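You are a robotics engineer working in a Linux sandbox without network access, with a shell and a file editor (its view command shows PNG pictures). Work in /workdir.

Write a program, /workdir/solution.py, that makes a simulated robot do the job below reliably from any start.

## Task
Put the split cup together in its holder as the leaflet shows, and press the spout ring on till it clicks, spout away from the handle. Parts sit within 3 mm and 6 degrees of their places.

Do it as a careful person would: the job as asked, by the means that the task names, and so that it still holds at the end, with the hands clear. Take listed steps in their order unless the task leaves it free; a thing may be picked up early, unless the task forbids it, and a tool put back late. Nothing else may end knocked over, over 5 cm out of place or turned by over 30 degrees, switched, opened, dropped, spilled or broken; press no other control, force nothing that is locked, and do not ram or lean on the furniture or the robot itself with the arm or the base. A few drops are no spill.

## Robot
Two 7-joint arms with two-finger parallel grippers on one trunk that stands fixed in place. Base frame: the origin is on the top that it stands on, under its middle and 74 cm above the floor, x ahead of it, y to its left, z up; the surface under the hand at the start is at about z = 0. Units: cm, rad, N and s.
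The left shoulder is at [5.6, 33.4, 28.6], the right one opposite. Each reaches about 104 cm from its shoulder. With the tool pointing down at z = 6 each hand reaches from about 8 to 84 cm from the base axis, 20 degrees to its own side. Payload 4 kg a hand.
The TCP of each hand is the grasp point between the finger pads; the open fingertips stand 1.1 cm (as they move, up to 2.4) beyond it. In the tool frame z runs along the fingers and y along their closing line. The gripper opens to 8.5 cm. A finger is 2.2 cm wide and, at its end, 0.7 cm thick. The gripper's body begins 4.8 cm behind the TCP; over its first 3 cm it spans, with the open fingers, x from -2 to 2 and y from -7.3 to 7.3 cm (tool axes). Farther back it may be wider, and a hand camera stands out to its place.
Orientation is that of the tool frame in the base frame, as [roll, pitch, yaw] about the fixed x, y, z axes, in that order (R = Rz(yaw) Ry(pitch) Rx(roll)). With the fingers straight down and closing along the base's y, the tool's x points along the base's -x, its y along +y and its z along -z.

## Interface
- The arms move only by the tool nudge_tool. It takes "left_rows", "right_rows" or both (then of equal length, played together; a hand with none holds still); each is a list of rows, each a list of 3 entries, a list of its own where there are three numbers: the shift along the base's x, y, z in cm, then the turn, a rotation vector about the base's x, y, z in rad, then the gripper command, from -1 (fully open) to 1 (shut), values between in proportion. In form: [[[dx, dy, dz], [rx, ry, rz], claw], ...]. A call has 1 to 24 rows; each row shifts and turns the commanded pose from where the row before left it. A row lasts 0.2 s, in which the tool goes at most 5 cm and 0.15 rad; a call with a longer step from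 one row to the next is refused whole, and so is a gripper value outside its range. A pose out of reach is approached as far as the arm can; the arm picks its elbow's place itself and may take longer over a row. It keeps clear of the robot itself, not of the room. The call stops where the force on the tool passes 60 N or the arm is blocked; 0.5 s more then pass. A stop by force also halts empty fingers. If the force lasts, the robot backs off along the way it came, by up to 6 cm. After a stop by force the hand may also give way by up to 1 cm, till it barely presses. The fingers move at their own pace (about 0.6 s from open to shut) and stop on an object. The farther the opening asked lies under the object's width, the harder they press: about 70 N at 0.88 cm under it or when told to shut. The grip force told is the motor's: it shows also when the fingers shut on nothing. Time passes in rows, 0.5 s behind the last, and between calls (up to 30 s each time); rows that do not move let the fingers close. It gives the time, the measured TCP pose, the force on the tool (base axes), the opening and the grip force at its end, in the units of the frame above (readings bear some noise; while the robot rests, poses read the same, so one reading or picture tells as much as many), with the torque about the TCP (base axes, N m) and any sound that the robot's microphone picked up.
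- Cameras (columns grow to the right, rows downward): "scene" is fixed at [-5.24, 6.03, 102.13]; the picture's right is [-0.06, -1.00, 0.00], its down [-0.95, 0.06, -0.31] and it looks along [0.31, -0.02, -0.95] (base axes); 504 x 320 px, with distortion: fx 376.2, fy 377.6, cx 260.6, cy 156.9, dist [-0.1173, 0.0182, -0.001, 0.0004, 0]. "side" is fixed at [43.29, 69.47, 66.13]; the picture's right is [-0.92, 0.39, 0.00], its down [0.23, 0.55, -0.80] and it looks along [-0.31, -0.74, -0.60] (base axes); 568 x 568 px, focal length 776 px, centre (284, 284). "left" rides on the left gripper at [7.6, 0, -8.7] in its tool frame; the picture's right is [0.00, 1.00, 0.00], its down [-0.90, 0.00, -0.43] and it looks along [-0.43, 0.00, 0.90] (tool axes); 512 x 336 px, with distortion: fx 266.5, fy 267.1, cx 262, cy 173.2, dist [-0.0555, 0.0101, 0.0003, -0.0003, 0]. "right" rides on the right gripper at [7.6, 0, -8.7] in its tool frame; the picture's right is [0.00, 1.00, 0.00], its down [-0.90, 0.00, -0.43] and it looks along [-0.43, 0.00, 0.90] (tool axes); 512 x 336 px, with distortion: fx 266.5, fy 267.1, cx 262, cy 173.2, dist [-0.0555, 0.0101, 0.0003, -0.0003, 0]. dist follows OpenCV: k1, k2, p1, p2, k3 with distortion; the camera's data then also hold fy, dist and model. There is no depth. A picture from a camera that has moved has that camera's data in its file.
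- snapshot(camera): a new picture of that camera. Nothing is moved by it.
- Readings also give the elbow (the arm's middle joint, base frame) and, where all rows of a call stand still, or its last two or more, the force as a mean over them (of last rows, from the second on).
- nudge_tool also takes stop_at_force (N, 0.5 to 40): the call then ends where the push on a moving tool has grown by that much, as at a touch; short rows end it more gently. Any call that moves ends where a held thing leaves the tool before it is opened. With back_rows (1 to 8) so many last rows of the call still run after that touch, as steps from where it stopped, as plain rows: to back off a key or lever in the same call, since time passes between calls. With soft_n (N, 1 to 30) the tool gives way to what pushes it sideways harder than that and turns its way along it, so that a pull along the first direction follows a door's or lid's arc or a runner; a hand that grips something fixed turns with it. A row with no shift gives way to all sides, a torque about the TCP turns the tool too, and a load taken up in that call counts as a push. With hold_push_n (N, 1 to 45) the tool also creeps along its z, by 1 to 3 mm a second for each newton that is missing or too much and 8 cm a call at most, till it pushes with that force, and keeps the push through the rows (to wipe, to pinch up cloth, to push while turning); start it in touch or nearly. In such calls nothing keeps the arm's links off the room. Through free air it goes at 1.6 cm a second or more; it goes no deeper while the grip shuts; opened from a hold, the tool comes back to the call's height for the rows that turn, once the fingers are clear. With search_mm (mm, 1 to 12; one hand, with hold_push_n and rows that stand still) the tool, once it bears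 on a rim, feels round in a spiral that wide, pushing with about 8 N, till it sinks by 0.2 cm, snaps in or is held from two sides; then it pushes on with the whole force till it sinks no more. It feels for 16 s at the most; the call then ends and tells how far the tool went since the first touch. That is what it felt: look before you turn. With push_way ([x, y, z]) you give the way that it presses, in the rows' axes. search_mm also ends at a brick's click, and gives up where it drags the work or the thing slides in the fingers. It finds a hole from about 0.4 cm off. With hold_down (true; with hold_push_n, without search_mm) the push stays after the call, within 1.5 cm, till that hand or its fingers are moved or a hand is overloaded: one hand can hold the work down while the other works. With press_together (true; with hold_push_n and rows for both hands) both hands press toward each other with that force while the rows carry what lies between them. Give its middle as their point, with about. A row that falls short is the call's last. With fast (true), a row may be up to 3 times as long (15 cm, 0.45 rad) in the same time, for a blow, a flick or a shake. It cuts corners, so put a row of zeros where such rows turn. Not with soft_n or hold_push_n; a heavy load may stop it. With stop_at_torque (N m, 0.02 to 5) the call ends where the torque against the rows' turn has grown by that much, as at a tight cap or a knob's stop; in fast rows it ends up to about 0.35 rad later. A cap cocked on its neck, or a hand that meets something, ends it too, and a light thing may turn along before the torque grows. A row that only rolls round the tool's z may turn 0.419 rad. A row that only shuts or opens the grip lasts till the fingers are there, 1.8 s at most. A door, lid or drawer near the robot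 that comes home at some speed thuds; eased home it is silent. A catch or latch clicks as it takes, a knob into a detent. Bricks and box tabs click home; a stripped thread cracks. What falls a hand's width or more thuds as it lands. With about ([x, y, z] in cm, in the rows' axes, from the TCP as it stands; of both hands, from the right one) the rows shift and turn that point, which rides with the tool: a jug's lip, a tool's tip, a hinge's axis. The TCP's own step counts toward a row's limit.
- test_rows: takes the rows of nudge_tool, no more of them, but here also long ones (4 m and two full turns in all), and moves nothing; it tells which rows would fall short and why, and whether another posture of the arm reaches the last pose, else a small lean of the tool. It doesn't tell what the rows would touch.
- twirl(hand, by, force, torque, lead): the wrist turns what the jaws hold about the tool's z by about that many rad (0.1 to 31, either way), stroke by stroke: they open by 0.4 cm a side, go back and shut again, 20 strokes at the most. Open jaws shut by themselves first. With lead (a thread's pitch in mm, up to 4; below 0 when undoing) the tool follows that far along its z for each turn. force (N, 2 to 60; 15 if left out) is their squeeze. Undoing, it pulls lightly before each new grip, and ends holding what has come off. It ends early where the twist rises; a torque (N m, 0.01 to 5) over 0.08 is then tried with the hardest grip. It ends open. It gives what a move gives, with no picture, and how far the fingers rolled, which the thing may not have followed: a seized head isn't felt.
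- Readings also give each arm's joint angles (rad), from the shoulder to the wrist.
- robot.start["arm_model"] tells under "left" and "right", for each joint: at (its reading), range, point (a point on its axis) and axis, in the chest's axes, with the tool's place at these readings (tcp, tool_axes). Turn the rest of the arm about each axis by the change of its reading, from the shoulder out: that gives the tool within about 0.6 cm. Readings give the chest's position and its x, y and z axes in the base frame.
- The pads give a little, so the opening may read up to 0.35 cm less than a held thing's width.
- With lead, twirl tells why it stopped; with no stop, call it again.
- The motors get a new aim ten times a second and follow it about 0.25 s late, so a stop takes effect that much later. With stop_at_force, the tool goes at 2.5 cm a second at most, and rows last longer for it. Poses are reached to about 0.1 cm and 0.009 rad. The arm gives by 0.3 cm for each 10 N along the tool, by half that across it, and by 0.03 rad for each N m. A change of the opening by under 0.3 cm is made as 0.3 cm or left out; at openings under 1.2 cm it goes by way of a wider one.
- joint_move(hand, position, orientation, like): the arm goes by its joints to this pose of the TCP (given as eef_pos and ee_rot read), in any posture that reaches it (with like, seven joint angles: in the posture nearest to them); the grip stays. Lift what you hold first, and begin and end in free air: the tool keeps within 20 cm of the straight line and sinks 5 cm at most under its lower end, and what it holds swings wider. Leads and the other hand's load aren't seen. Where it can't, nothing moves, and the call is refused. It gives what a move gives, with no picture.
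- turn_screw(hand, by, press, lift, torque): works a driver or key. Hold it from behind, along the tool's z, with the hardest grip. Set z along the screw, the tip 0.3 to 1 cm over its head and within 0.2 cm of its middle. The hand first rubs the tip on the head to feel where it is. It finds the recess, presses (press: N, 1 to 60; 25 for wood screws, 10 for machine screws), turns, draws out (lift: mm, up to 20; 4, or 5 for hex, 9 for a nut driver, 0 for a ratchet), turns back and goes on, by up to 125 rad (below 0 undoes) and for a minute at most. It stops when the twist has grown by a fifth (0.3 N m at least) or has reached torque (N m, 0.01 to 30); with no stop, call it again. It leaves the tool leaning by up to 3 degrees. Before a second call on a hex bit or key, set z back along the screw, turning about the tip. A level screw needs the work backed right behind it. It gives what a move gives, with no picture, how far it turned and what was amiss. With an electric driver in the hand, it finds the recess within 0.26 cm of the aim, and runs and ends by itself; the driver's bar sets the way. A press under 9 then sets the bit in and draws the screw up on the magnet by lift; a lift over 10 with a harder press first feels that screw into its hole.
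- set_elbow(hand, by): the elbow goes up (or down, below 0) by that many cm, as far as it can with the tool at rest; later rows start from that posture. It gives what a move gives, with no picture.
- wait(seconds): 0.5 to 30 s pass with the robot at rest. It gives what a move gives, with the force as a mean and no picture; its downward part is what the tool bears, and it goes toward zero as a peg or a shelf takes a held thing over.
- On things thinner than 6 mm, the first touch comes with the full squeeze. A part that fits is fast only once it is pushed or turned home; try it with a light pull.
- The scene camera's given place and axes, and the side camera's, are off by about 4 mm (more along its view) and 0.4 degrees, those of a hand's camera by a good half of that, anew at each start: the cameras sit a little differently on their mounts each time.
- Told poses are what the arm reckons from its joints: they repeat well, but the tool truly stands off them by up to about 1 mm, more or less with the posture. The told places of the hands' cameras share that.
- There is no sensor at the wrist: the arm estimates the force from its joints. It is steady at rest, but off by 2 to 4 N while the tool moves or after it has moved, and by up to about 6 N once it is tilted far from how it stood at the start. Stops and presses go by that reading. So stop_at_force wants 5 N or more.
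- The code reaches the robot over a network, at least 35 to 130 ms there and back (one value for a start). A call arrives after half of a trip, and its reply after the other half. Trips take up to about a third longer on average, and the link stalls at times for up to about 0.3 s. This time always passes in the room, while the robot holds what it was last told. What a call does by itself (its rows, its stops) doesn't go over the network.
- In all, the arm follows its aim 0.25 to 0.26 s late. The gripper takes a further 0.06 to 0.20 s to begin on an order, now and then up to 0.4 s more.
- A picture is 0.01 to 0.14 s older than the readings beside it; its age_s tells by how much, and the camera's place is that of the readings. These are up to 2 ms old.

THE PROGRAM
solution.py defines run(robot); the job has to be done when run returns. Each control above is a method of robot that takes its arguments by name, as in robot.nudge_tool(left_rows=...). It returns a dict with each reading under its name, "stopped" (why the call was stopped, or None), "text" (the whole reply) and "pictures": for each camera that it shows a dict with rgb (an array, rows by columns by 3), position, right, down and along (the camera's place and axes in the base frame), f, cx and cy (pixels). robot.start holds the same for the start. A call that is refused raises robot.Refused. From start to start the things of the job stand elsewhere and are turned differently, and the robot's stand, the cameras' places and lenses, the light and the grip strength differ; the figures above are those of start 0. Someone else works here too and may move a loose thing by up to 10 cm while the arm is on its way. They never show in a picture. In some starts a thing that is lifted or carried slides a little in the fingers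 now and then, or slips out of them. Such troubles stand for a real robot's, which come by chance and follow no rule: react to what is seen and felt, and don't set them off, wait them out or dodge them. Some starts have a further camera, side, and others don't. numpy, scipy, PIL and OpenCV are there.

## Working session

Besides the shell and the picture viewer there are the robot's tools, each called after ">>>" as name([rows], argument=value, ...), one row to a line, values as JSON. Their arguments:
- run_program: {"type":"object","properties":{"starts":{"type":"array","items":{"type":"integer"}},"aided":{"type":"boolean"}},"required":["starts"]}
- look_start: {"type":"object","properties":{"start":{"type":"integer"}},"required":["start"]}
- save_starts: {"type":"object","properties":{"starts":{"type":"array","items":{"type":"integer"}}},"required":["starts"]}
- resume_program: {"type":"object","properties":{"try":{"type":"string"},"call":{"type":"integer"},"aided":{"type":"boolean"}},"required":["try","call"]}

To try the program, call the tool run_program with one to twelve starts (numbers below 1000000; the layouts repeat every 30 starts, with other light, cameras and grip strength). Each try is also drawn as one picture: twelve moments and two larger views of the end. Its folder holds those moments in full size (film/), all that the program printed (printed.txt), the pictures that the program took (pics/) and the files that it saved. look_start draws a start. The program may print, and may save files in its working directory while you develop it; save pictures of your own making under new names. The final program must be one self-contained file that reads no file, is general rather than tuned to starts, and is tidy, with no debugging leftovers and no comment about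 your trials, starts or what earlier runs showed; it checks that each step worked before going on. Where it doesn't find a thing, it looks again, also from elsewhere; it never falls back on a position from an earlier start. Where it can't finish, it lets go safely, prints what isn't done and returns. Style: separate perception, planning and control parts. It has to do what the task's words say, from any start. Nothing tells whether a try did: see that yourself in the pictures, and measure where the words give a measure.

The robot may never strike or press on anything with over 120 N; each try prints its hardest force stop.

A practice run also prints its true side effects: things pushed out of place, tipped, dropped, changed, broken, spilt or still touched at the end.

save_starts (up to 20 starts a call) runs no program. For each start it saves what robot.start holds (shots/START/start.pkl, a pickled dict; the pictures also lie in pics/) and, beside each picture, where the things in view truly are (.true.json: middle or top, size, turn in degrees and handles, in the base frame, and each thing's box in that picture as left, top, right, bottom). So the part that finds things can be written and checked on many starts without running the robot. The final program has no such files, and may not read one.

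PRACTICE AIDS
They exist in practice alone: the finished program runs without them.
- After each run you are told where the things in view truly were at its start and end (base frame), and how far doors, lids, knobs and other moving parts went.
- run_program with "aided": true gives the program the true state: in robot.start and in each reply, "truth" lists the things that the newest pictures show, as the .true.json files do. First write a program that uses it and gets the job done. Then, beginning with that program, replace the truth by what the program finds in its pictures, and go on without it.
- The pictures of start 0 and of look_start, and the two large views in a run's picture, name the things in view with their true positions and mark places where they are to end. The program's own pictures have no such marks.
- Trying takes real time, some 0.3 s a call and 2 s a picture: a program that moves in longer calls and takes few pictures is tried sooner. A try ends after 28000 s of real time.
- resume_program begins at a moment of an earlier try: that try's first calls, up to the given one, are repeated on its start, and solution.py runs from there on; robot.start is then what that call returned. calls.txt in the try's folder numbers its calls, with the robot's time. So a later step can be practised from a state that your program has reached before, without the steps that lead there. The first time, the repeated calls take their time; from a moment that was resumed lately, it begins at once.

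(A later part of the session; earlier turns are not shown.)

```bash
cd /workdir; cat src/f_planning.py src/g_control.py dev/hooks.py dev/e4.py dev/e5.py
```

```text
# =====================================================================================
# Planning
# =====================================================================================

DOWN = np.diag([-1.0, 1.0, -1.0, 1.0])
ARM_BASES = {"left": np.array([6.0, 33.0]), "right": np.array([6.0, -33.0])}
TWIST_LIMIT = 2.75
CLEAR = 3.0


def tool_pose(at, yaw, lean=0.0):
    """Fingers down. At yaw 0 the camera is on the -x side; a lean tips the wrist away from it."""
    return pose(at, (0, 0, yaw)) @ pose(turn=(0, lean, 0)) @ DOWN


def heading_and_tilt(tool):
    """A tool's orientation as a turn about the vertical after a tilt about a level axis."""
    turn = Rotation.from_matrix((tool @ DOWN)[:3, :3])
    yaw = wrap(2 * np.arctan2(*turn.as_quat()[2:]))
    return yaw, (Rotation.from_rotvec(-yaw * UP) * turn).as_rotvec()


def bearing(side, tool):
    """Direction of the wrist from its arm's base."""
    x, y = apply(tool, (0, 0, -30))[:2] - ARM_BASES[side]
    return np.arctan2(y, x)


def twist_of(side, tool):
    """About how far the last joint stands from the middle of its range."""
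    return wrap(heading_and_tilt(tool)[0] - bearing(side, tool) + np.pi)


def between(start, goal, turn=None, step=4.0, swing=0.13):
    """Poses along a straight move, without the first; turn is the change of heading."""
    (yaw, tilt), (last_yaw, last_tilt) = heading_and_tilt(start), heading_and_tilt(goal)
    turn = wrap(last_yaw - yaw) if turn is None else turn
    shift = goal[:3, 3] - start[:3, 3]
    angle = np.hypot(turn, np.linalg.norm(last_tilt - tilt) * 1.2)
    count = max(1, int(np.ceil(max(np.linalg.norm(shift) / step, angle / swing))))
    return [pose(start[:3, 3] + share * shift, (yaw + share * turn) * UP)
            @ pose(turn=tilt + share * (last_tilt - tilt)) @ DOWN
            for share in np.arange(1, count + 1) / count]


def gap(shape, frame, other, other_frame):
    """Room between two placed shapes, up to CLEAR."""
    relative = inverse(other_frame) @ frame
    return min(other.nearest(apply(relative, shape.points), CLEAR),
               shape.nearest(apply(inverse(relative), other.points), CLEAR))


def room_for(load, tool, obstacles):
    """Least room between obstacles or the table and the (shape, pose in the tool) pairs of load."""
    room = CLEAR
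    for shape, held in load:
        frame = tool @ held
        corners = apply(frame, shape.corners)
        low, high = corners.min(0) - CLEAR, corners.max(0) + CLEAR
        room = min(room, corners[:, 2].min())
        for other, other_frame in obstacles:
            theirs = apply(other_frame, other.corners)
            if np.all(theirs.min(0) < high) and np.all(theirs.max(0) > low):
                room = min(room, gap(shape, frame, other, other_frame))
    return room


def routes(side, start, twist, goal, load, obstacles, step):
    """Ways from start to goal that keep clear of the obstacles, lowest first."""
    turn = twist_of(side, goal) - twist + wrap(bearing(side, goal) - bearing(side, start))
    ends = min(room_for(load, start, obstacles), room_for(load, goal, obstacles))
    level = max(start[2, 3], goal[2, 3])
    for height in [None] + [level + rise for rise in (0, 4, 8, 13, 19, 26, 34) if level + rise < 50]:
        first, last = (end if height is None else shifted(end, UP * (height - end[2, 3]))
                       for end in (start, goal))
        across = between(first, last, turn, step)
        if any(room_for(load, tool, obstacles) < 1.5 for tool in [first] + across):
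            continue
        rise, fall = (between(a, b, 0, step) if abs(a[2, 3] - b[2, 3]) > 0.01 else []
                      for a, b in ((start, first), (last, goal)))
        if all(room_for(load, tool, obstacles) >= min(ends, 1.0) - 0.3 for tool in rise + fall):
            yield rise + across + fall


# =====================================================================================
# Control
# =====================================================================================


class Trouble(Exception):
    """A step did not go as planned; the job looks again and tries anew."""


class Link:
    """The robot and its latest readings."""

    def __init__(self, robot):
        self.robot, self.readings = robot, dict(robot.start)

    def call(self, name, **arguments):
        try:
            reply = getattr(self.robot, name)(**arguments)
        except self.robot.Refused as refusal:
            raise Trouble(f"{name} was refused: {refusal}")
        self.readings.update(reply)
        return reply


class Hand:
    """One arm with its gripper and camera."""

    def __init__(self, link, side):
        self.link, self.side = link, side
        self.claw = 1 - 2 * min(self.opening / FULL_OPENING, 1.0)
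        self.aim, self.mount = self.tool, np.eye(4)
        self.part = self.held = None

    def _read(self, name):
        return np.array(self.link.readings[f"{self.side}_{name}"], float)

    @property
    def tool(self):
        return pose(self._read("eef_pos"), Rotation.from_euler("xyz", self._read("ee_rot")).as_rotvec())

    @property
    def opening(self):
        return float(self._read("width"))

    @property
    def force(self):
        return self._read("force")

    @property
    def twist(self):
        joint = self._read("joint angles")[6] * (1 if self.side == "right" else -1)
        return joint + wrap(twist_of(self.side, self.tool) - joint)

    def load(self, opening=None):
        """The shapes that move with the tool."""
        carried = [] if self.part is None else [(self.part.shape, self.held)]
        return [(gripper(self.opening if opening is None else opening), np.eye(4))] + carried

    def _rows(self, path):
        return [[(b[:3, 3] - a[:3, 3]).tolist(), turn_between(a, b).tolist(), self.claw]
                for a, b in zip([self.aim] + path, path)]

    def can_follow(self, path):
        stride = -(-len(path) // 22)
        rows = self._rows(path[::-1][::stride][::-1])
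        return "fall short" not in self.link.call("test_rows", **{self.side + "_rows": rows})["text"]

    def follow(self, path, **options):
        """Go through the poses; gives the reason if the arm stopped early."""
        for first in range(0, len(path), 24):
            piece = path[first:first + 24]
            reply = self.link.call("nudge_tool", **{self.side + "_rows": self._rows(piece)}, **options)
            stopped = reply["stopped"] or ("out of reach" if "out of reach" in reply["text"] else None)
            self.aim = self.tool if stopped else piece[-1]
            if stopped:
                return stopped
        return None

    def move(self, goal, step=3.0, **options):
        return self.follow(between(self.aim, goal, step=step), **options)

    def settle(self, goal, within=0.04, tries=4):
        """Small corrections until the readings are close to the goal."""
        for _ in range(tries):
            distance, angle = gap_between(self.tool, goal)
            if distance < within and angle < 0.006:
                break
            self.move(goal, step=1.0)

    def route_to(self, goal, obstacles):
        step = 4.0 if self.part is None else 3.0
        for path in routes(self.side, self.aim, self.twist, goal, self.load(), obstacles, step):
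            if self.can_follow(path):
                return path
        return None

    def travel(self, goal, obstacles):
        path = self.route_to(goal, obstacles)
        if path is None:
            raise Trouble(f"the {self.side} hand has no way to {goal[:3, 3].round(1)}")
        stopped = self.follow(path)
        distance, angle = gap_between(self.tool, goal)
        if stopped or distance > 1.0 or angle > 0.05:
            raise Trouble(f"the {self.side} hand did not arrive: {stopped}")

    def set_opening(self, width):
        self.claw = float(np.clip(1 - 2 * width / FULL_OPENING, -1, 1))
        self.follow([self.aim])

    def look(self):
        picture = self.link.call("snapshot", camera=self.side)["pictures"][self.side]
        return View(picture, self.tool, self.opening, self.mount)


# ---- development hooks ----
import pickle as _pk, time as _tm
np.set_printoptions(precision=3, suppress=True, linewidth=200)
_F = []
def log(*a):
    if not _F: _F.append(open("log.txt", "w"))
    _F[0].write(" ".join(str(x) for x in a) + "\n"); _F[0].flush()
_call = Link.call
_N = [0]
def _logged(self, name, **kw):
    r = _call(self, name, **kw)
    _N[0] += 1
    if name == "nudge_tool":
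        side = "left" if "left_rows" in kw else "right"
        rows = kw[side + "_rows"]
        opts = {k: v for k, v in kw.items() if not k.endswith("_rows")}
        extra = [l for l in r["text"].splitlines() if not l.startswith(("left_", "right_", "chest", "time_s", "truth", "stops so far")) and "joints allow" not in l]
        log(f"   #{_N[0]} t{r['time_s']} {side} n{len(rows)} d{np.sum([x[0] for x in rows],0).round(2)} g{rows[-1][2]:.2f} {opts or ''} -> {r[side+'_eef_pos']} {r[side+'_ee_rot']} F{r[side+'_force']} T{r[side+'_torque']} w{r[side+'_width']} j7 {r[side+'_joint angles'][6]}", extra or "")
    elif name == "test_rows":
        if "fall short" in r["text"]: log(f"   #{_N[0]} test", r["text"][:200])
    else:
        log(f"   #{_N[0]} {name} {kw}")
    return r
Link.call = _logged
def vec(T): return np.concatenate([T[:3, 3], np.degrees(Rotation.from_matrix(T[:3, :3]).as_rotvec())]).round(2)

class Part:
    def __init__(s,shape,colour,where): s.shape,s.colour,s.where=shape,colour,where
def from_truth(truth):
    out={'parts':[]}
    for t in truth:
        c=t['centre']; a=np.radians(t['yaw']); n=t['name']
        if 'leaflet' in n: out['leaflet']=upright(c[0],c[1],a+np.pi/2)@pose((-9.65,0,0))
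        elif 'split' in n: out['cup']=upright(c[0],c[1]+0.6,0)
        elif 'rack' in n: out['rack']=upright(c[0],c[1],a+np.pi/2)
        elif 'handle' in n: out['handle']=Part(HANDLE,'teal',upright(c[0],c[1],a))
        elif 'ring' in n: out['ring']=Part(RING,'teal',upright(c[0],c[1],a)@pose((0,0.8,0)))
        else:
            col={'wide':'yellow','medium':'pink','narrow':'blue'}[n.split()[0]]
            out['parts'].append(Part(DIVIDERS[col],col,upright(c[0],c[1],wrap(2*a)/2,0.6)))
    return out
def run(robot):
    link=Link(robot); L=Hand(link,'left'); R=Hand(link,'right')
    W=from_truth(robot.start['truth']); 
    def obstacles(skip=()):
        o=[(LEAFLET,W['leaflet']),(MAST,np.eye(4)),(HOLDER,W['cup']),(CUP,W['cup']),(RACK,W['rack'])]
        return o+[(p.shape,p.where) for p in W['parts']+[W['handle'],W['ring']] if p not in skip and p.where is not None]
    for h in (L,R): h.move(shifted(h.tool,UP*max(0,38-h.tool[2,3])))
    L.travel(tool_pose((31,22,38),0,0.35),obstacles()) if 0 else None
    L.travel(tool_pose((24,24,38),np.pi,0.2),obstacles()); L.look()
    R.travel(tool_pose((24,-24,38),np.pi,0.2),obstacles()); R.look()
    R.travel(tool_pose((28,-42,32),np.pi),obstacles())
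    def calibrate(h):
        views=[]
        mid=-np.pi/2 if h.side=='right' else np.pi/2
        for yaw in (mid-1.3,mid,mid+1.3) if h.side=='right' else (0.3,mid+0.3,np.pi):
            t=W['cup']@tool_pose((0,0,20),yaw)
            h.travel(t,obstacles()); views.append(h.look())
        cup=W['cup']
        items=[(m,v) for v in views for m in (Outline(HOLDER,'wood',obstacles()[3:]),Rim())]
        def place(x):
            c=cup@upright(*x[:3]); M=pose(x[3:6],x[6:9])
            return [(c,v.told@M) for v in views for _ in (0,1)]
        f=Fit(items,place,[1,1,.1,.25,.25,.35,.005,.005,.005],reaches=(12,8,5,3,2,2))
        h.mount=pose(f.x[3:6],f.x[6:9]); h.cup=f.places[0][0]
        print('CAL',h.side,vec(h.cup),vec(h.mount),f.support.round(2))
    def refit(h,p,spread):
        v=h.look(); w=p.where
        f=Fit([(Outline(p.shape,p.colour,obstacles([p])[2:]),v)],lambda x:[(w@pose(x[:3],x[3:]),v.camera)],spread)
        p.where=f.places[0][0]; print('REFIT',p.colour,vec(p.where),f.x,f.support,f.count,f.doubt)
    def pick(h,p,G,opening,spread):
        h.set_opening(opening)
        h.travel(shifted(p.where@G,UP*10),obstacles()); refit(h,p,spread)
        h.move(shifted(p.where@G,UP*3.5)); refit(h,p,spread)
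        h.move(shifted(p.where@G,UP*0.3),1.0,stop_at_force=10); h.settle(p.where@G,0.08,2)
        h.set_opening(0); h.part=p; h.held=inverse(h.tool)@p.where; p.where=None
    def aim(h,spread):
        v=h.look(); H=h.held; cup=h.cup; p=h.part
        pivot=pose((0,0,fingertip(h.opening)-0.6))
        others=obstacles()[3:]+[(p.shape,h.tool@H)]
        def place(x):
            c=cup@pose(x[:3],x[3:6]); return [(c,v.camera),(c,v.camera),(v.tool@pivot@pose(x[6:9],x[9:])@inverse(pivot)@H,v.camera)]
        f=Fit([(Outline(HOLDER,'wood',others),v),(Rim(others[1:]),v),(Outline(p.shape,p.colour),v)],place,[.08,.08,.08,.002,.002,.004]+spread)
        h.held=inverse(v.tool)@f.places[2][0]
        print('AIM',vec(inverse(f.places[0][0])@f.places[2][0]),'x',f.x,f.support.round(2),f.count,f.doubt)
        return f.places[0][0]
    def insert(h,goal,entry,spread):
        def tool(cup,z): return cup@shifted(goal,UP*(z-goal[2,3]))@inverse(h.held)
        h.travel(tool(h.cup,12.5),obstacles()); cup=aim(h,spread)
        h.move(tool(cup,entry+1.2),1.5); cup=aim(h,spread)
        for dx,dy in ((0,0),(0,0),(0,0.07),(0,-0.07)):
            h.move(tool(cup,entry+0.35),1.0); h.settle(tool(cup,entry+0.35),0.05,2); cup=aim(h,spread)
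            cup=cup@pose((dx,dy,0))
            h.settle(tool(cup,entry+0.25),0.04,3)
            print('OFF',vec(inverse(cup)@h.tool@h.held))
            st=h.move(tool(cup,entry-0.9),0.15,stop_at_force=6)
            print('ENTRY',st,vec(inverse(cup)@h.tool@h.held))
            if not st: break
            h.look()
        st=h.move(tool(cup,goal[2,3]+0.5),0.5,stop_at_force=12)
        st=h.move(tool(cup,goal[2,3]-0.5),0.1,stop_at_force=6)
        print('DOWN',st,vec(inverse(cup)@h.tool@h.held))
        h.part.where=h.tool@h.held; h.part=None
    calibrate(L)
    G=tool_pose((0,0,DIVIDER_BODY+0.45+fingertip(2.4)),np.pi)
    for col,x in (('yellow',0),('pink',1.5),('pink',-1.5),('blue',3),('blue',-3)):
        p=min([p for p in W['parts'] if p.colour==col and not hasattr(p,'done')],key=lambda p:p.where[0,3])
        pick(L,p,G,4.2,[.3,.3,.05,.003,.02,.05]); p.done=1
        L.move(shifted(L.tool,UP*3),1.0); 
        insert(L,pose((x,0,CUP_FLOOR)),CUP_RIM,[.2,.08,.3,.015,.06,.06])
        L.set_opening(3.8); L.move(shifted(L.tool,UP*8)); L.look()
    L.travel(tool_pose((28,42,32),np.pi),obstacles())
    calibrate(R)
    p=W['handle']; G=tool_pose((0,0.7,2.6+fingertip(1.4)),np.pi/2)
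    if abs(twist_of('right',p.where@G))>TWIST_LIMIT: print('flip'); G=G@pose(turn=(0,0,np.pi))
    pick(R,p,G,4.0,[.3,.3,.05,.003,.003,.1])
    insert(R,upright(0,-7.3,np.pi,2.8),7.6,[.2,.08,.3,.015,.06,.015])
    R.set_opening(3.8); R.move(shifted(R.tool,UP*10)); R.look()
    p=W['ring']; G=min((tool_pose((0,4.48,1.4+fingertip(0.4)),a) for a in (0,np.pi)),key=lambda G:abs(twist_of('right',p.where@G)))
    pick(R,p,G,2.2,[.3,.3,.05,.003,.003,.1])
    insert(R,upright(0,0,np.pi,8.4),CUP_RIM,[.2,.1,.3,.04,.06,.04])
    R.set_opening(2.0); R.move(shifted(R.tool,UP*8)); R.look()
    R.set_opening(8.5)
    t=R.cup@tool_pose((0,0,11.6+fingertip(8.5)),-np.pi/2)
    R.travel(shifted(t,UP*5),obstacles()); R.look(); R.move(t); R.settle(t,0.08)
    R.move(shifted(t,-UP*1.6),0.1,stop_at_force=6)
    for k in range(8):
        R.move(shifted(R.tool,-UP*0.3*(k+1)),0.15)
        if R.force[2]>45 or 'click' in R.reply['text']: break
    R.move(shifted(t,UP*6)); R.look()
    R.travel(tool_pose((28,-42,32),np.pi),obstacles())

def run(robot):
    link=Link(robot); L=Hand(link,'left'); R=Hand(link,'right')
    for h in (L,R): h.move(shifted(h.tool,UP*max(0,38-h.tool[2,3])))
    def go(h,t):
        try: h.travel(t,[]); return True
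        except Trouble as e: print('TROUBLE',e)
    for h,t in ((R,tool_pose((26,-32,38),np.pi/2)),(L,tool_pose((26,28,38),-np.pi/2)),(L,tool_pose((24,8,38),np.pi))):
        if go(h,t): h.look()
    go(L,tool_pose((32,42,38),np.pi))
    if go(R,tool_pose((38,-8,38),np.pi,0.2)): R.look()
    go(R,tool_pose((32,-42,38),np.pi))
    link.call('snapshot',camera='scene')
```

```bash
cd /workdir; cat dev/t7.py dev/p0.py dev/truth_.py dev/mont.py dev/vis.py; ls runs/008_start1 runs/008_start1/pics runs/007_start6 runs/007_start6/pics; ls shots/1 shots/1/pics
```

```text
from p0 import *
def vec(T): return np.concatenate([T[:3, 3], np.degrees(Rotation.from_matrix(T[:3, :3]).as_rotvec())]).round(2)
def tr(s):
    out={'div':[]}
    for t in TR.truth(s):
        c=t['centre']; a=np.radians(t['yaw']); n=t['name']
        if 'leaflet' in n: out['leaflet']=upright(c[0],c[1],a+np.pi/2)@pose((-9.65,0,0))
        elif 'split' in n: out['cup']=upright(c[0],c[1]+0.6,0)
        elif 'rack' in n: out['rack']=upright(c[0],c[1],a+np.pi/2)
        elif 'handle' in n: out['handle']=upright(c[0],c[1],a)
        elif 'ring' in n: out['ring']=upright(c[0],c[1],a)@pose((0,0.8,0))
        else: out['div'].append(({'wide':'yellow','medium':'pink','narrow':'blue'}[n.split()[0]],upright(c[0],c[1],a,0.6)))
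    return out
def err(a,b,sym=1):
    if a is None or b is None: return '  NONE '
    d=inverse(b)@a; return '%.1f/%.0f'%(np.linalg.norm(d[:2,3]),np.degrees(wrap(sym*yaw_of(d))/sym))
def survey_views(s):
    d=[d for d in glob.glob(f'../runs/0*_start{s}') if d.split('/')[-1][:3] in ('008','009','010')][0]
    return [lv(f) for f in sorted(glob.glob(d+'/pics/*.png')) if '000_' not in f and 'scene' not in f]
if __name__=='__main__':
  for s in map(int,sys.argv[1:]):
    T=tr(s); views=survey_views(s); t=time.time(); ts=[]
    leaf=find_leaflet(views); ts.append(time.time()-t)
    others=[(MAST,np.eye(4))]+([(LEAFLET,leaf)] if leaf is not None else [])
    cup=find_cup(views,others); ts.append(time.time()-t)
    others+=[(CUP,cup),(HOLDER,cup)]
    rack=find_rack(views,others); ts.append(time.time()-t)
    dv={c:find_racked(views,rack,c) for c in DIVIDERS}; ts.append(time.time()-t)
    ring=find_resting(views,RING,'teal',turned(np.eye(4)),8,others); ts.append(time.time()-t)
    handle=find_resting(views,HANDLE,'teal',turned(np.eye(4)),2,others); ts.append(time.time()-t)
    print(s,'leaf',err(leaf,T['leaflet']),'cup',err(cup,T['cup']),'rack',err(rack,T.get('rack'),2),'ring',err(ring[0][1],T['ring']),[round(float(m),2) for m,_ in ring],'handle',err(handle[0][1],T['handle']),[round(float(m),2) for m,_ in handle],
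      ' '.join(c[0]+':'+','.join('%.2f'%m for m,_ in v[:3])+'(%.1f)'%max(min(np.linalg.norm(f[:2,3]-p[:2,3]) for cc,p in T['div'] if cc==c) for _,f in v[:1+(c!='yellow')]) for c,v in dv.items()),np.diff([0]+ts).round(1),flush=True)
import sys, glob, time; sys.path.insert(0,'/workdir/dev')
for f in sorted(glob.glob('/workdir/src/[a-e]_*.py')): exec(compile(open(f).read(),f,'exec'))
import vis, truth_ as TR
np.set_printoptions(precision=3,suppress=True,linewidth=170)
CAM=pose(CAMERA_AT); CAM[:3,:3]=np.array([[0,1,0],[-np.cos(CAMERA_PITCH),0,-np.sin(CAMERA_PITCH)],[-np.sin(CAMERA_PITCH),0,np.cos(CAMERA_PITCH)]]).T
def lv(path,opening=8.5,mount=None):
    p=vis.load(path)
    if 'scene' in path or 'side' in path: return View(p)
    return View(p,View(p).told@inverse(CAM),opening,mount)
def draw(fit,k=3,views=None,crop=True,gain=1):
    out={}
    for m,pl in zip(fit.matches,fit.places):
        v=m.view
        if id(v) not in out: out[id(v)]=[cv2.resize(np.clip(v.image*gain,0,255).astype(np.uint8),None,fx=k,fy=k,interpolation=cv2.INTER_CUBIC),[]]
        im=out[id(v)][0]; e=m.errors(*pl)
        for t,n,ee in zip(m.targets,m.normals,e):
            a=(t+0.5)*k-0.5; b=(t+n*ee+0.5)*k-0.5
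            cv2.line(im,tuple(np.round(a).astype(int)),tuple(np.round(b).astype(int)),(0,255,0) if abs(ee)<0.5 else (255,255,0) if abs(ee)<1 else (255,0,0),1)
            out[id(v)][1].append(a)
    ims=[]
    for im,p in out.values():
        if crop and len(p):
            p=np.array(p); lo=np.maximum(p.min(0)-10*k,0).astype(int); hi=(p.max(0)+10*k).astype(int); im=im[lo[1]:hi[1],lo[0]:hi[0]]
        ims.append(im)
    return ims
import json,pickle,glob
import numpy as np
def truth(s):
    out={}
    for f in glob.glob(f'/workdir/shots/{s}/pics/*.true.json'):
        for x in json.load(open(f))['things']:
            out[(x['name'],tuple(x['centre']))]=x
    return list(out.values())
def start(s): return pickle.load(open(f'/workdir/shots/{s}/start.pkl','rb'))
import sys
from PIL import Image, ImageDraw
def mont(files,out,cols=2,scale=1.5,rot=False):
    ims=[Image.open(f).convert('RGB') for f in files]
    w=int(max(i.width for i in ims)*scale); h=int(max(i.height for i in ims)*scale)
    W=Image.new('RGB',(w*cols,h*((len(ims)+cols-1)//cols)))
    for k,(im,f) in enumerate(zip(ims,files)):
        im=im.resize((int(im.width*scale),int(im.height*scale)),Image.LANCZOS)
        ImageDraw.Draw(im).text((3,3),'/'.join(f.split('/')[-3:]),fill=(255,0,0))
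        W.paste(im,((k%cols)*w,(k//cols)*h))
    W.save(out)
if __name__=='__main__':
    mont(sys.argv[4:],sys.argv[1],int(sys.argv[2]),float(sys.argv[3]))
import numpy as np, json, cv2
from PIL import Image
def load(path):
    p=json.load(open(path.replace('.png','.json')))
    for k in ('position','right','down','along'): p[k]=np.array(p[k],float)
    p['rgb']=np.array(Image.open(path).convert('RGB')); return p
def project(p,X):
    X=np.asarray(X,float); d=X-p['position']
    z=d@p['along']; x=d@p['right']/z; y=d@p['down']/z
    k1,k2,p1,p2,k3=p.get('dist',[0]*5)
    r2=x*x+y*y; s=1+r2*(k1+r2*(k2+r2*k3))
    xd=x*s+2*p1*x*y+p2*(r2+2*x*x); yd=y*s+p1*(r2+2*y*y)+2*p2*x*y
    return np.stack([p['f']*xd+p['cx'],p.get('fy',p['f'])*yd+p['cy']],-1)
def rect(p,o,u,v,hu,hv,res=0.012,grid=0.5,interp=cv2.INTER_CUBIC,gain=1):
    "plane through o; image right=u, image up=v"
    o,u,v=map(lambda a:np.array(a,float),(o,u,v))
    a=np.arange(-hu,hu+1e-6,res); b=np.arange(hv,-hv-1e-6,-res)
    X=o+a[None,:,None]*u+b[:,None,None]*v
    m=project(p,X).astype(np.float32)
    im=cv2.remap(p['rgb'],m[...,0],m[...,1],interp)
    im=np.clip(im*float(gain),0,255).astype(np.uint8)
    if grid:
        ov=im.copy()
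        for g in np.arange(-np.floor(hu/grid)*grid,hu,grid):
            c=int(round((g+hu)/res)); cv2.line(ov,(c,0),(c,im.shape[0]),(255,0,0) if abs(g-round(g))<1e-6 else (255,255,0),1)
        for g in np.arange(-np.floor(hv/grid)*grid,hv,grid):
            c=int(round((hv-g)/res)); cv2.line(ov,(0,c),(im.shape[1],c),(255,0,0) if abs(g-round(g))<1e-6 else (255,255,0),1)
        im=cv2.addWeighted(ov,0.35,im,0.65,0)
        for g in range(-int(hu),int(hu)+1): cv2.putText(im,str(g),(int((g+hu)/res)+2,12),0,0.45,(255,0,0),1)
        for g in range(-int(hv),int(hv)+1): cv2.putText(im,str(g),(2,int((hv-g)/res)-2),0,0.45,(255,0,0),1)
    return im
def save(ims,out,cols=None):
    if not isinstance(ims,list): ims=[ims]
    cols=cols or len(ims)
    w=max(i.shape[1] for i in ims)+4; h=max(i.shape[0] for i in ims)+4
    W=np.zeros((h*((len(ims)+cols-1)//cols),w*cols,3),np.uint8)
    for k,i in enumerate(ims):
        if i.ndim==2: i=np.dstack([i]*3)
        W[(k//cols)*h:(k//cols)*h+i.shape[0],(k%cols)*w:(k%cols)*w+i.shape[1]]=i
    Image.fromarray(W).save(out)
runs/007_start6:
calls.txt
film
film.png
pics
printed.txt
solution.py

runs/007_start6/pics:
000_left.json
000_left.png
000_right.json
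000_right.png
000_scene.json
000_scene.png
000_side.json
000_side.png
007_left.json
007_left.png
012_right.json
012_right.png
018_left.json
018_left.png
021_left.json
021_left.png
025_left.json
025_left.png
029_left.json
029_left.png
032_left.json
032_left.png
041_left.json
041_left.png
044_left.json
044_left.png
046_left.json
046_left.png
057_left.json
057_left.png
062_left.json
062_left.png
064_left.json
064_left.png
074_left.json
074_left.png
076_left.json
076_left.png
080_left.json
080_left.png
091_left.json
091_left.png
096_left.json
096_left.png
098_left.json
098_left.png
108_left.json
108_left.png
110_left.json
110_left.png
114_left.json
114_left.png
125_left.json
125_left.png
130_left.json
130_left.png
132_left.json
132_left.png
141_left.json
141_left.png
143_left.json
143_left.png
148_left.json
148_left.png
158_left.json
158_left.png
162_left.json
162_left.png
165_left.json
165_left.png
174_left.json
174_left.png
176_left.json
176_left.png
178_left.json
178_left.png
188_left.json
188_left.png
194_right.json
194_right.png
197_right.json
197_right.png
200_right.json
200_right.png
205_right.json
205_right.png
207_right.json
207_right.png
213_right.json
213_right.png
216_right.json
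216_right.png
220_right.json
220_right.png
229_right.json
229_right.png
233_right.json
233_right.png
235_right.json
235_right.png
242_right.json
242_right.png
244_right.json
244_right.png
248_right.json
248_right.png
251_right.json
251_right.png
256_right.json
256_right.png
259_right.json
259_right.png
263_right.json
263_right.png
269_right.json
269_right.png
273_right.json
273_right.png
278_right.json
278_right.png
284_right.json
284_right.png
288_right.json
288_right.png
304_right.json
304_right.png

runs/008_start1:
calls.txt
film
film.png
pics
printed.txt
solution.py

runs/008_start1/pics:
000_left.json
000_left.png
000_right.json
000_right.png
000_scene.json
000_scene.png
000_side.json
000_side.png
007_right.json
007_right.png
011_left.json
011_left.png
014_left.json
014_left.png
020_right.json
020_right.png
024_scene.json
024_scene.png
shots/1:
pics
start.pkl

shots/1/pics:
000_left.json
000_left.png
000_left.true.json
000_right.json
000_right.png
000_right.true.json
000_scene.json
000_scene.png
000_scene.true.json
000_side.json
000_side.png
000_side.true.json
```

View /workdir/start0/pics/000_scene.png

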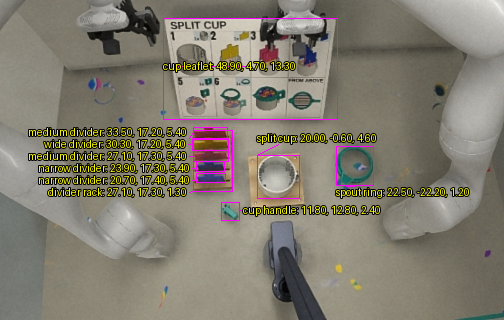

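View /workdir/start0/pics/000_side.png

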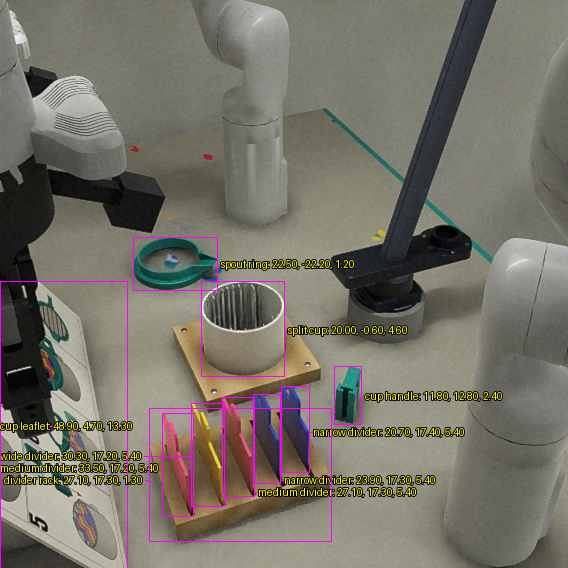

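```bash
cd /workdir; python3 dev/mont.py v/m.png 3 1.0 $(ls runs/008_start1/pics/0[0-9][0-9]_*.png | grep -v 000_) runs/008_start1/pics/000_scene.png $(ls runs/009_start14/pics/*.png | grep -v 000_) runs/009_start14/pics/000_scene.png
```

```text
(no output)
```

View /workdir/v/m.png

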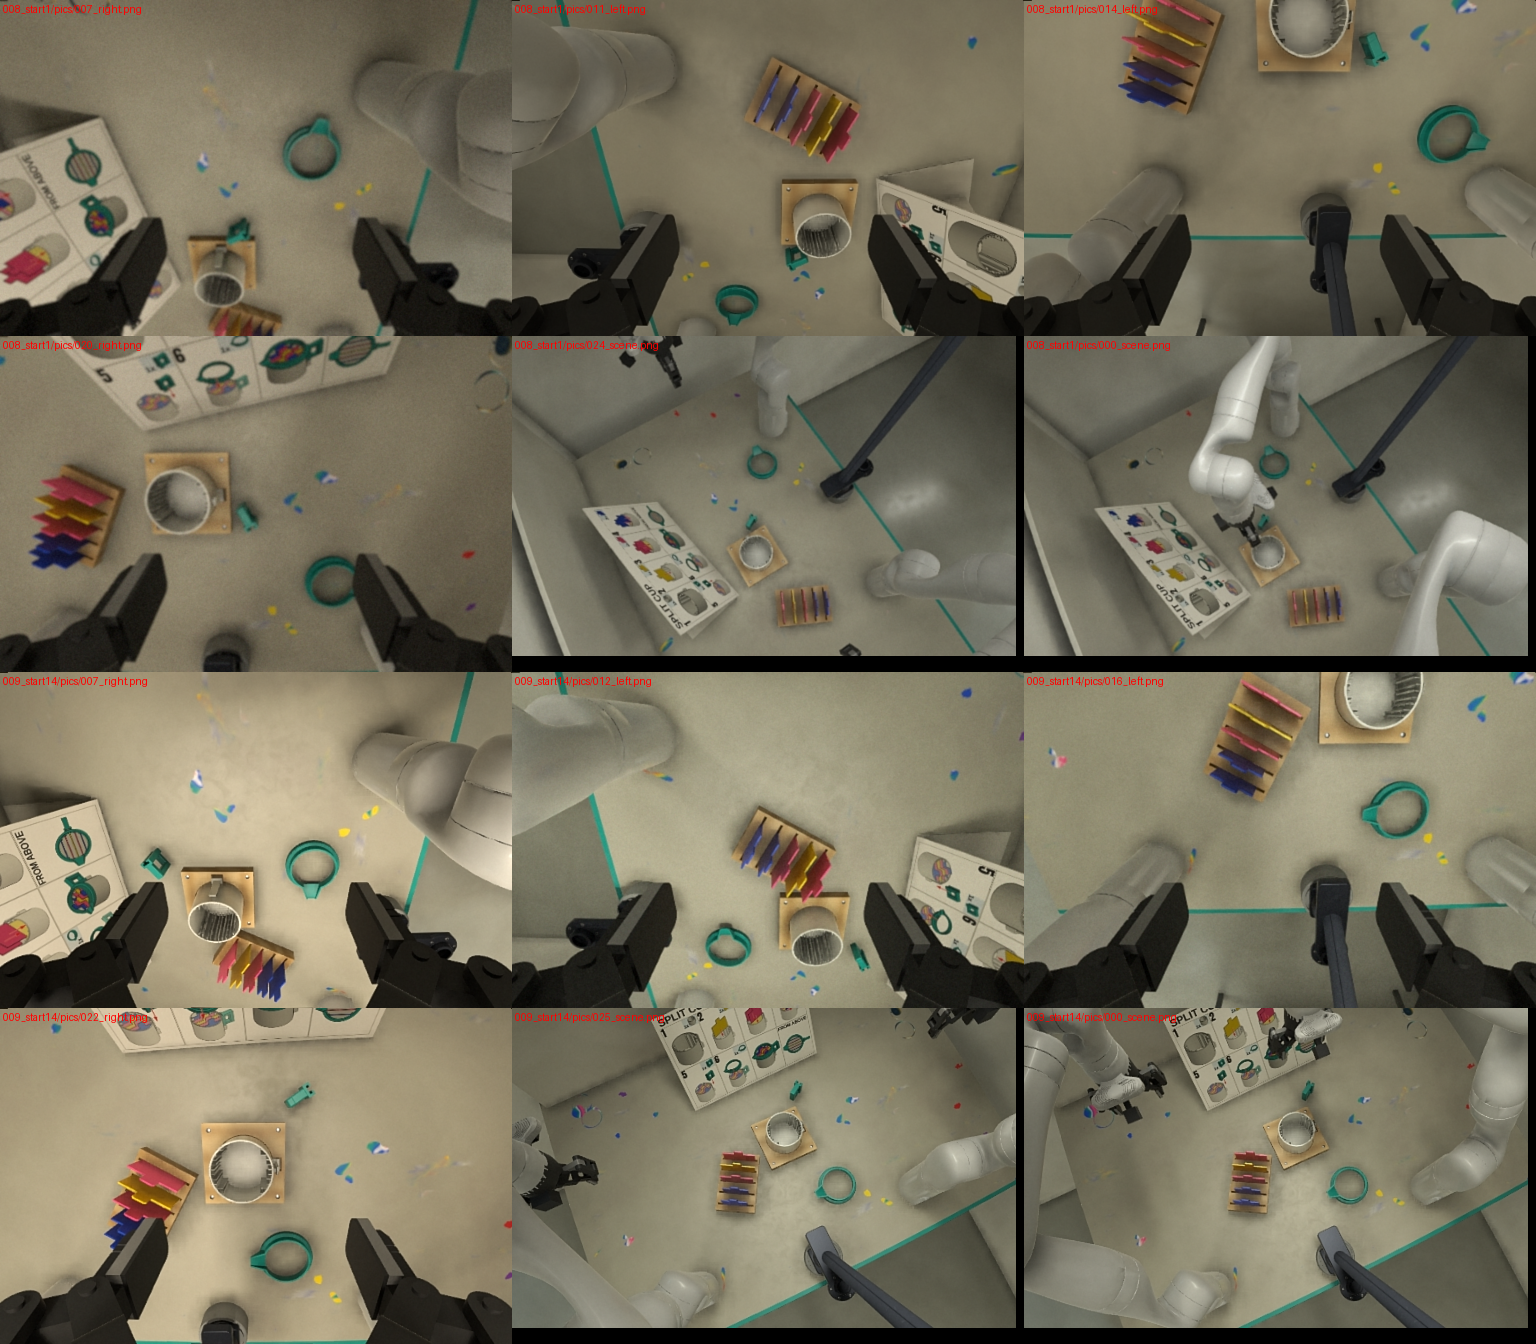

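```bash
cd /workdir; grep -n "" runs/007_start6/printed.txt | sed -n 38,75p | cut -c1-260
```

```text
38:   #40 t46.3 left n1 d[-0.02  0.05 -0.12] g1.00  -> [24.99, 5.01, 19.39] [3.133, 0.01, 0.028] F[-0.9, -1.0, 0.5] T[-0.01, -0.23, 0.04] w2.41 j7 -0.162 ["left joints allow a turn about the tool's z of: [3.84, -0.524]"]
39:   #41 t47.1 left n1 d[ 0.    0.03 -0.03] g1.00  -> [25.01, 5.13, 19.39] [3.133, 0.01, 0.026] F[-1.1, -0.2, 0.1] T[-0.14, -0.31, 0.01] w2.41 j7 -0.161 ["left joints allow a turn about the tool's z of: [3.84, -0.524]"]
40:   #42 t47.8 left n1 d[-0.02 -0.09 -0.03] g1.00  -> [24.97, 5.01, 19.36] [3.136, 0.019, 0.017] F[-1.0, 1.3, -1.3] T[-0.35, -0.28, 0.14] w2.41 j7 -0.155 ["left joints allow a turn about the tool's z of: [3.84, -0.524]"]
41:OFF [-0.09 -0.03  8.85  0.    0.35 -0.4 ]
42:   #43 t50.0 left n8 d[ 0.02  0.03 -1.15] g1.00 {'stop_at_force': 6} -> [25.0, 5.0, 18.21] [3.138, 0.017, 0.028] F[-0.5, 0.7, 0.3] T[-0.36, -0.19, 0.12] w2.41 j7 -0.131 ["left joints allow a turn about the tool's z of: [3.84, -0.524]"]
43:ENTRY None [-0.04 -0.02  7.7   0.12  0.24  0.23]
44:   #44 t53.2 left n13 d[-0.01  0.04 -6.3 ] g1.00 {'stop_at_force': 12} -> [24.95, 5.02, 11.99] [3.141, 0.007, 0.026] F[-0.5, -0.7, 1.7] T[-0.13, -0.12, 0.26] w2.41 j7 -0.028 ["left joints allow a turn about the tool's z of: [5.411, -0.524]"]
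45:   #45 t55.9 left n11 d[ 0.04  0.02 -1.08] g1.00 {'stop_at_force': 6} -> [24.97, 4.97, 11.34] [3.136, 0.012, 0.024] F[0.9, 0.7, -0.3] T[-0.24, 0.13, 0.35] w2.41 j7 -0.002 ["left joints allow a turn about the tool's z of: [5.411, -0.524]", "stopped in row 11
46:DOWN stopped in row 11 (left hand): the force on the tool changed by as much as was asked; the commanded pose now lies on the row's line, as far along as the tool got [-0.01 -0.06  0.83  0.01 -0.05  0.  ]
47:   #46 t56.9 left n1 d[0. 0. 0.] g0.11  -> [24.97, 4.96, 11.34] [3.136, 0.012, 0.024] F[0.8, 0.7, -0.7] T[-0.26, 0.1, 0.36] w3.81 j7 -0.002 ["left joints allow a turn about the tool's z of: [5.411, -0.524]"]
48:   #47 t58.0 left n3 d[0. 0. 8.] g0.11  -> [24.97, 4.99, 19.34] [3.134, 0.009, 0.024] F[0.2, -0.4, -1.7] T[-0.06, -0.13, -0.09] w3.81 j7 -0.164 ["left joints allow a turn about the tool's z of: [3.84, -0.524]"]
49:   #48 snapshot {'camera': 'left'}
50:   #49 t59.2 left n1 d[0. 0. 0.] g0.01  -> [24.98, 5.01, 19.32] [3.136, 0.01, 0.026] F[-0.1, 0.3, -1.2] T[-0.14, -0.19, -0.09] w4.2 j7 -0.164 ["left joints allow a turn about the tool's z of: [3.84, -0.524]"]
51:   #51 t62.0 left n7 d[-1.38 24.29  1.69] g0.01  -> [23.59, 29.33, 21.03] [3.135, 0.002, 0.066] F[-0.4, 0.0, 0.1] T[-0.18, -0.12, 0.01] w4.2 j7 0.335 ["left joints allow a turn about the tool's z of: [3.142, -2.443]"]
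52:   #52 snapshot {'camera': 'left'}
53:REFIT pink [23.39 29.23  0.58 -0.01  1.05  4.58] [-0.219 -0.05  -0.018  0.     0.018  0.01 ] [0.887] [94] [0.068 0.031 0.048 0.003 0.011 0.01 ]
54:   #53 t63.7 left n3 d[-0.01 -0.09 -6.54] g0.01  -> [23.67, 29.18, 14.5] [-3.14, 0.023, 0.073] F[-1.2, 1.5, 0.2] T[-0.41, -0.13, 0.11] w4.2 j7 -0.014 ["left joints allow a turn about the tool's z of: [3.142, -2.967]"]
55:   #54 snapshot {'camera': 'left'}
56:REFIT pink [23.35 29.22  0.56 -0.05  2.03  3.96] [-0.04  -0.009 -0.027  0.     0.017 -0.011] [0.855] [94] [0.056 0.021 0.045 0.003 0.009 0.005]
57:   #55 t67.3 left n4 d[ 0.04  0.06 -3.24] g0.01 {'stop_at_force': 10} -> [23.88, 29.18, 13.04] [-3.136, 0.032, 0.073] F[-0.6, 0.9, 0.5] T[-0.33, -0.17, 0.13] w4.2 j7 -0.173 ['left hand out of reach, approached as far as the arm can: row 3 (row 3: joint 1, 4
58:   #56 t68.0 left n3 d[-0.17  0.06 -2.08] g0.01  -> [23.88, 29.26, 12.82] [-3.136, 0.032, 0.075] F[-2.2, -0.4, 0.6] T[-0.06, -0.35, -0.03] w4.2 j7 -0.171 ['left hand out of reach, approached as far as the arm can: row 1 (row 1: joint 1, 4 at its end (1 is a
59:   #57 t68.8 left n2 d[-0.17 -0.02 -1.86] g0.01  -> [23.88, 29.28, 12.7] [-3.136, 0.031, 0.073] F[-0.7, -0.1, 0.2] T[-0.09, -0.16, -0.09] w4.2 j7 -0.173 ['left hand out of reach, approached as far as the arm can: row 1 (row 1: joint 1, 4 at its end (1 is at
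60:   #58 t70.5 left n1 d[0. 0. 0.] g1.00  -> [23.88, 29.28, 12.71] [-3.136, 0.031, 0.073] F[-0.6, 0.0, 0.1] T[-0.1, -0.15, -0.08] w0.0 j7 -0.173 ["left joints allow a turn about the tool's z of: [3.142, -2.793]"]
61:   #59 t71.8 left n3 d[0. 0. 3.] g1.00  -> [23.93, 29.23, 15.74] [-3.136, 0.031, 0.075] F[-0.1, 1.2, -0.4] T[-0.27, -0.06, -0.03] w0.0 j7 -0.138 ["left joints allow a turn about the tool's z of: [3.142, -2.967]"]
62:   #61 t75.2 left n12 d[  2.66 -24.27   8.93] g1.00  -> [26.59, 4.88, 24.67] [-3.135, 0.0, 0.007] F[0.2, 0.4, -0.6] T[-0.16, 0.03, 0.0] w0.0 j7 -0.515 ["left joints allow a turn about the tool's z of: [3.84, -1.92]"]
63:   #62 snapshot {'camera': 'left'}
64:AIM [ 1.37 -0.07 12.51  0.05  0.17 -0.21] x [ 0.055  0.009 -0.006  0.001  0.001  0.002  0.     0.     0.     0.     0.     0.   ] [0.96 0.85 0.  ] [110  73   0] [0.017 0.015 0.052 0.002 0.002 0.003 0.2   0.08  0.3   0.015 0.06  0.06 ]
65:   #63 t76.5 left n2 d[ 0.09  0.08 -2.71] g1.00  -> [26.67, 5.03, 21.97] [-3.137, -0.002, 0.013] F[-0.2, 0.2, -0.5] T[-0.26, -0.18, 0.16] w0.0 j7 -0.469 ["left joints allow a turn about the tool's z of: [3.84, -1.92]"]
66:   #64 snapshot {'camera': 'left'}
67:AIM [ 1.54  0.07  9.81 -0.06  0.11  0.18] x [ 0.004 -0.009 -0.003  0.     0.001  0.001  0.     0.     0.     0.     0.     0.   ] [0.95 0.47 0.  ] [114  34   0] [0.016 0.015 0.049 0.002 0.002 0.003 0.2   0.08  0.3   0.015 0.06  0.06 ]
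68:   #65 t77.7 left n1 d[-0.06 -0.08 -0.86] g1.00  -> [26.66, 4.92, 21.05] [-3.137, -0.002, 0.013] F[-0.2, -0.5, 0.4] T[-0.2, -0.11, 0.11] w0.0 j7 -0.456 ["left joints allow a turn about the tool's z of: [3.84, -1.92]"]
69:   #66 t79.2 left n1 d[-0.05  0.03  0.06] g1.00  -> [26.58, 4.98, 21.17] [-3.137, -0.002, 0.013] F[-0.7, -0.9, 1.9] T[-0.1, -0.16, 0.02] w0.0 j7 -0.459 ["left joints allow a turn about the tool's z of: [3.84, -1.745]"]
70:   #67 t79.9 left n1 d[ 0.03 -0.03 -0.06] g1.00  -> [26.56, 4.9, 21.05] [-3.136, -0.002, 0.003] F[-0.2, 0.0, 0.0] T[-0.18, 0.0, 0.09] w0.0 j7 -0.452 ["left joints allow a turn about the tool's z of: [3.84, -1.745]"]
71:   #68 snapshot {'camera': 'left'}
72:AIM [ 1.44 -0.05  8.89  0.02  0.1  -0.38] x [-0.006 -0.007 -0.003  0.     0.001  0.     0.     0.     0.     0.     0.     0.   ] [0.95 0.6  0.  ] [116  43   0] [0.015 0.015 0.046 0.002 0.002 0.002 0.2   0.08  0.3   0.015 0.06  0.06 ]
73:   #69 t81.1 left n1 d[ 0.04  0.06 -0.04] g1.00  -> [26.59, 4.95, 21.06] [-3.134, -0.01, 0.012] F[1.1, 0.3, 0.0] T[-0.24, 0.11, 0.02] w0.0 j7 -0.466 ["left joints allow a turn about the tool's z of: [4.014, -1.745]"]
74:   #70 t81.9 left n1 d[ 0.01  0.01 -0.05] g1.00  -> [26.6, 4.95, 20.95] [-3.138, -0.007, 0.012] F[0.0, 2.5, -1.4] T[-0.65, -0.01, 0.03] w0.0 j7 -0.461 ["left joints allow a turn about the tool's z of: [3.84, -1.92]"]
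75:   #71 t82.7 left n1 d[-0.    0.01  0.06] g1.00  -> [26.59, 4.95, 21.04] [-3.138, 0.002, 0.004] F[0.2, 0.5, 0.0] T[-0.29, -0.03, 0.04] w0.0 j7 -0.447 ["left joints allow a turn about the tool's z of: [3.84, -1.92]"]
```

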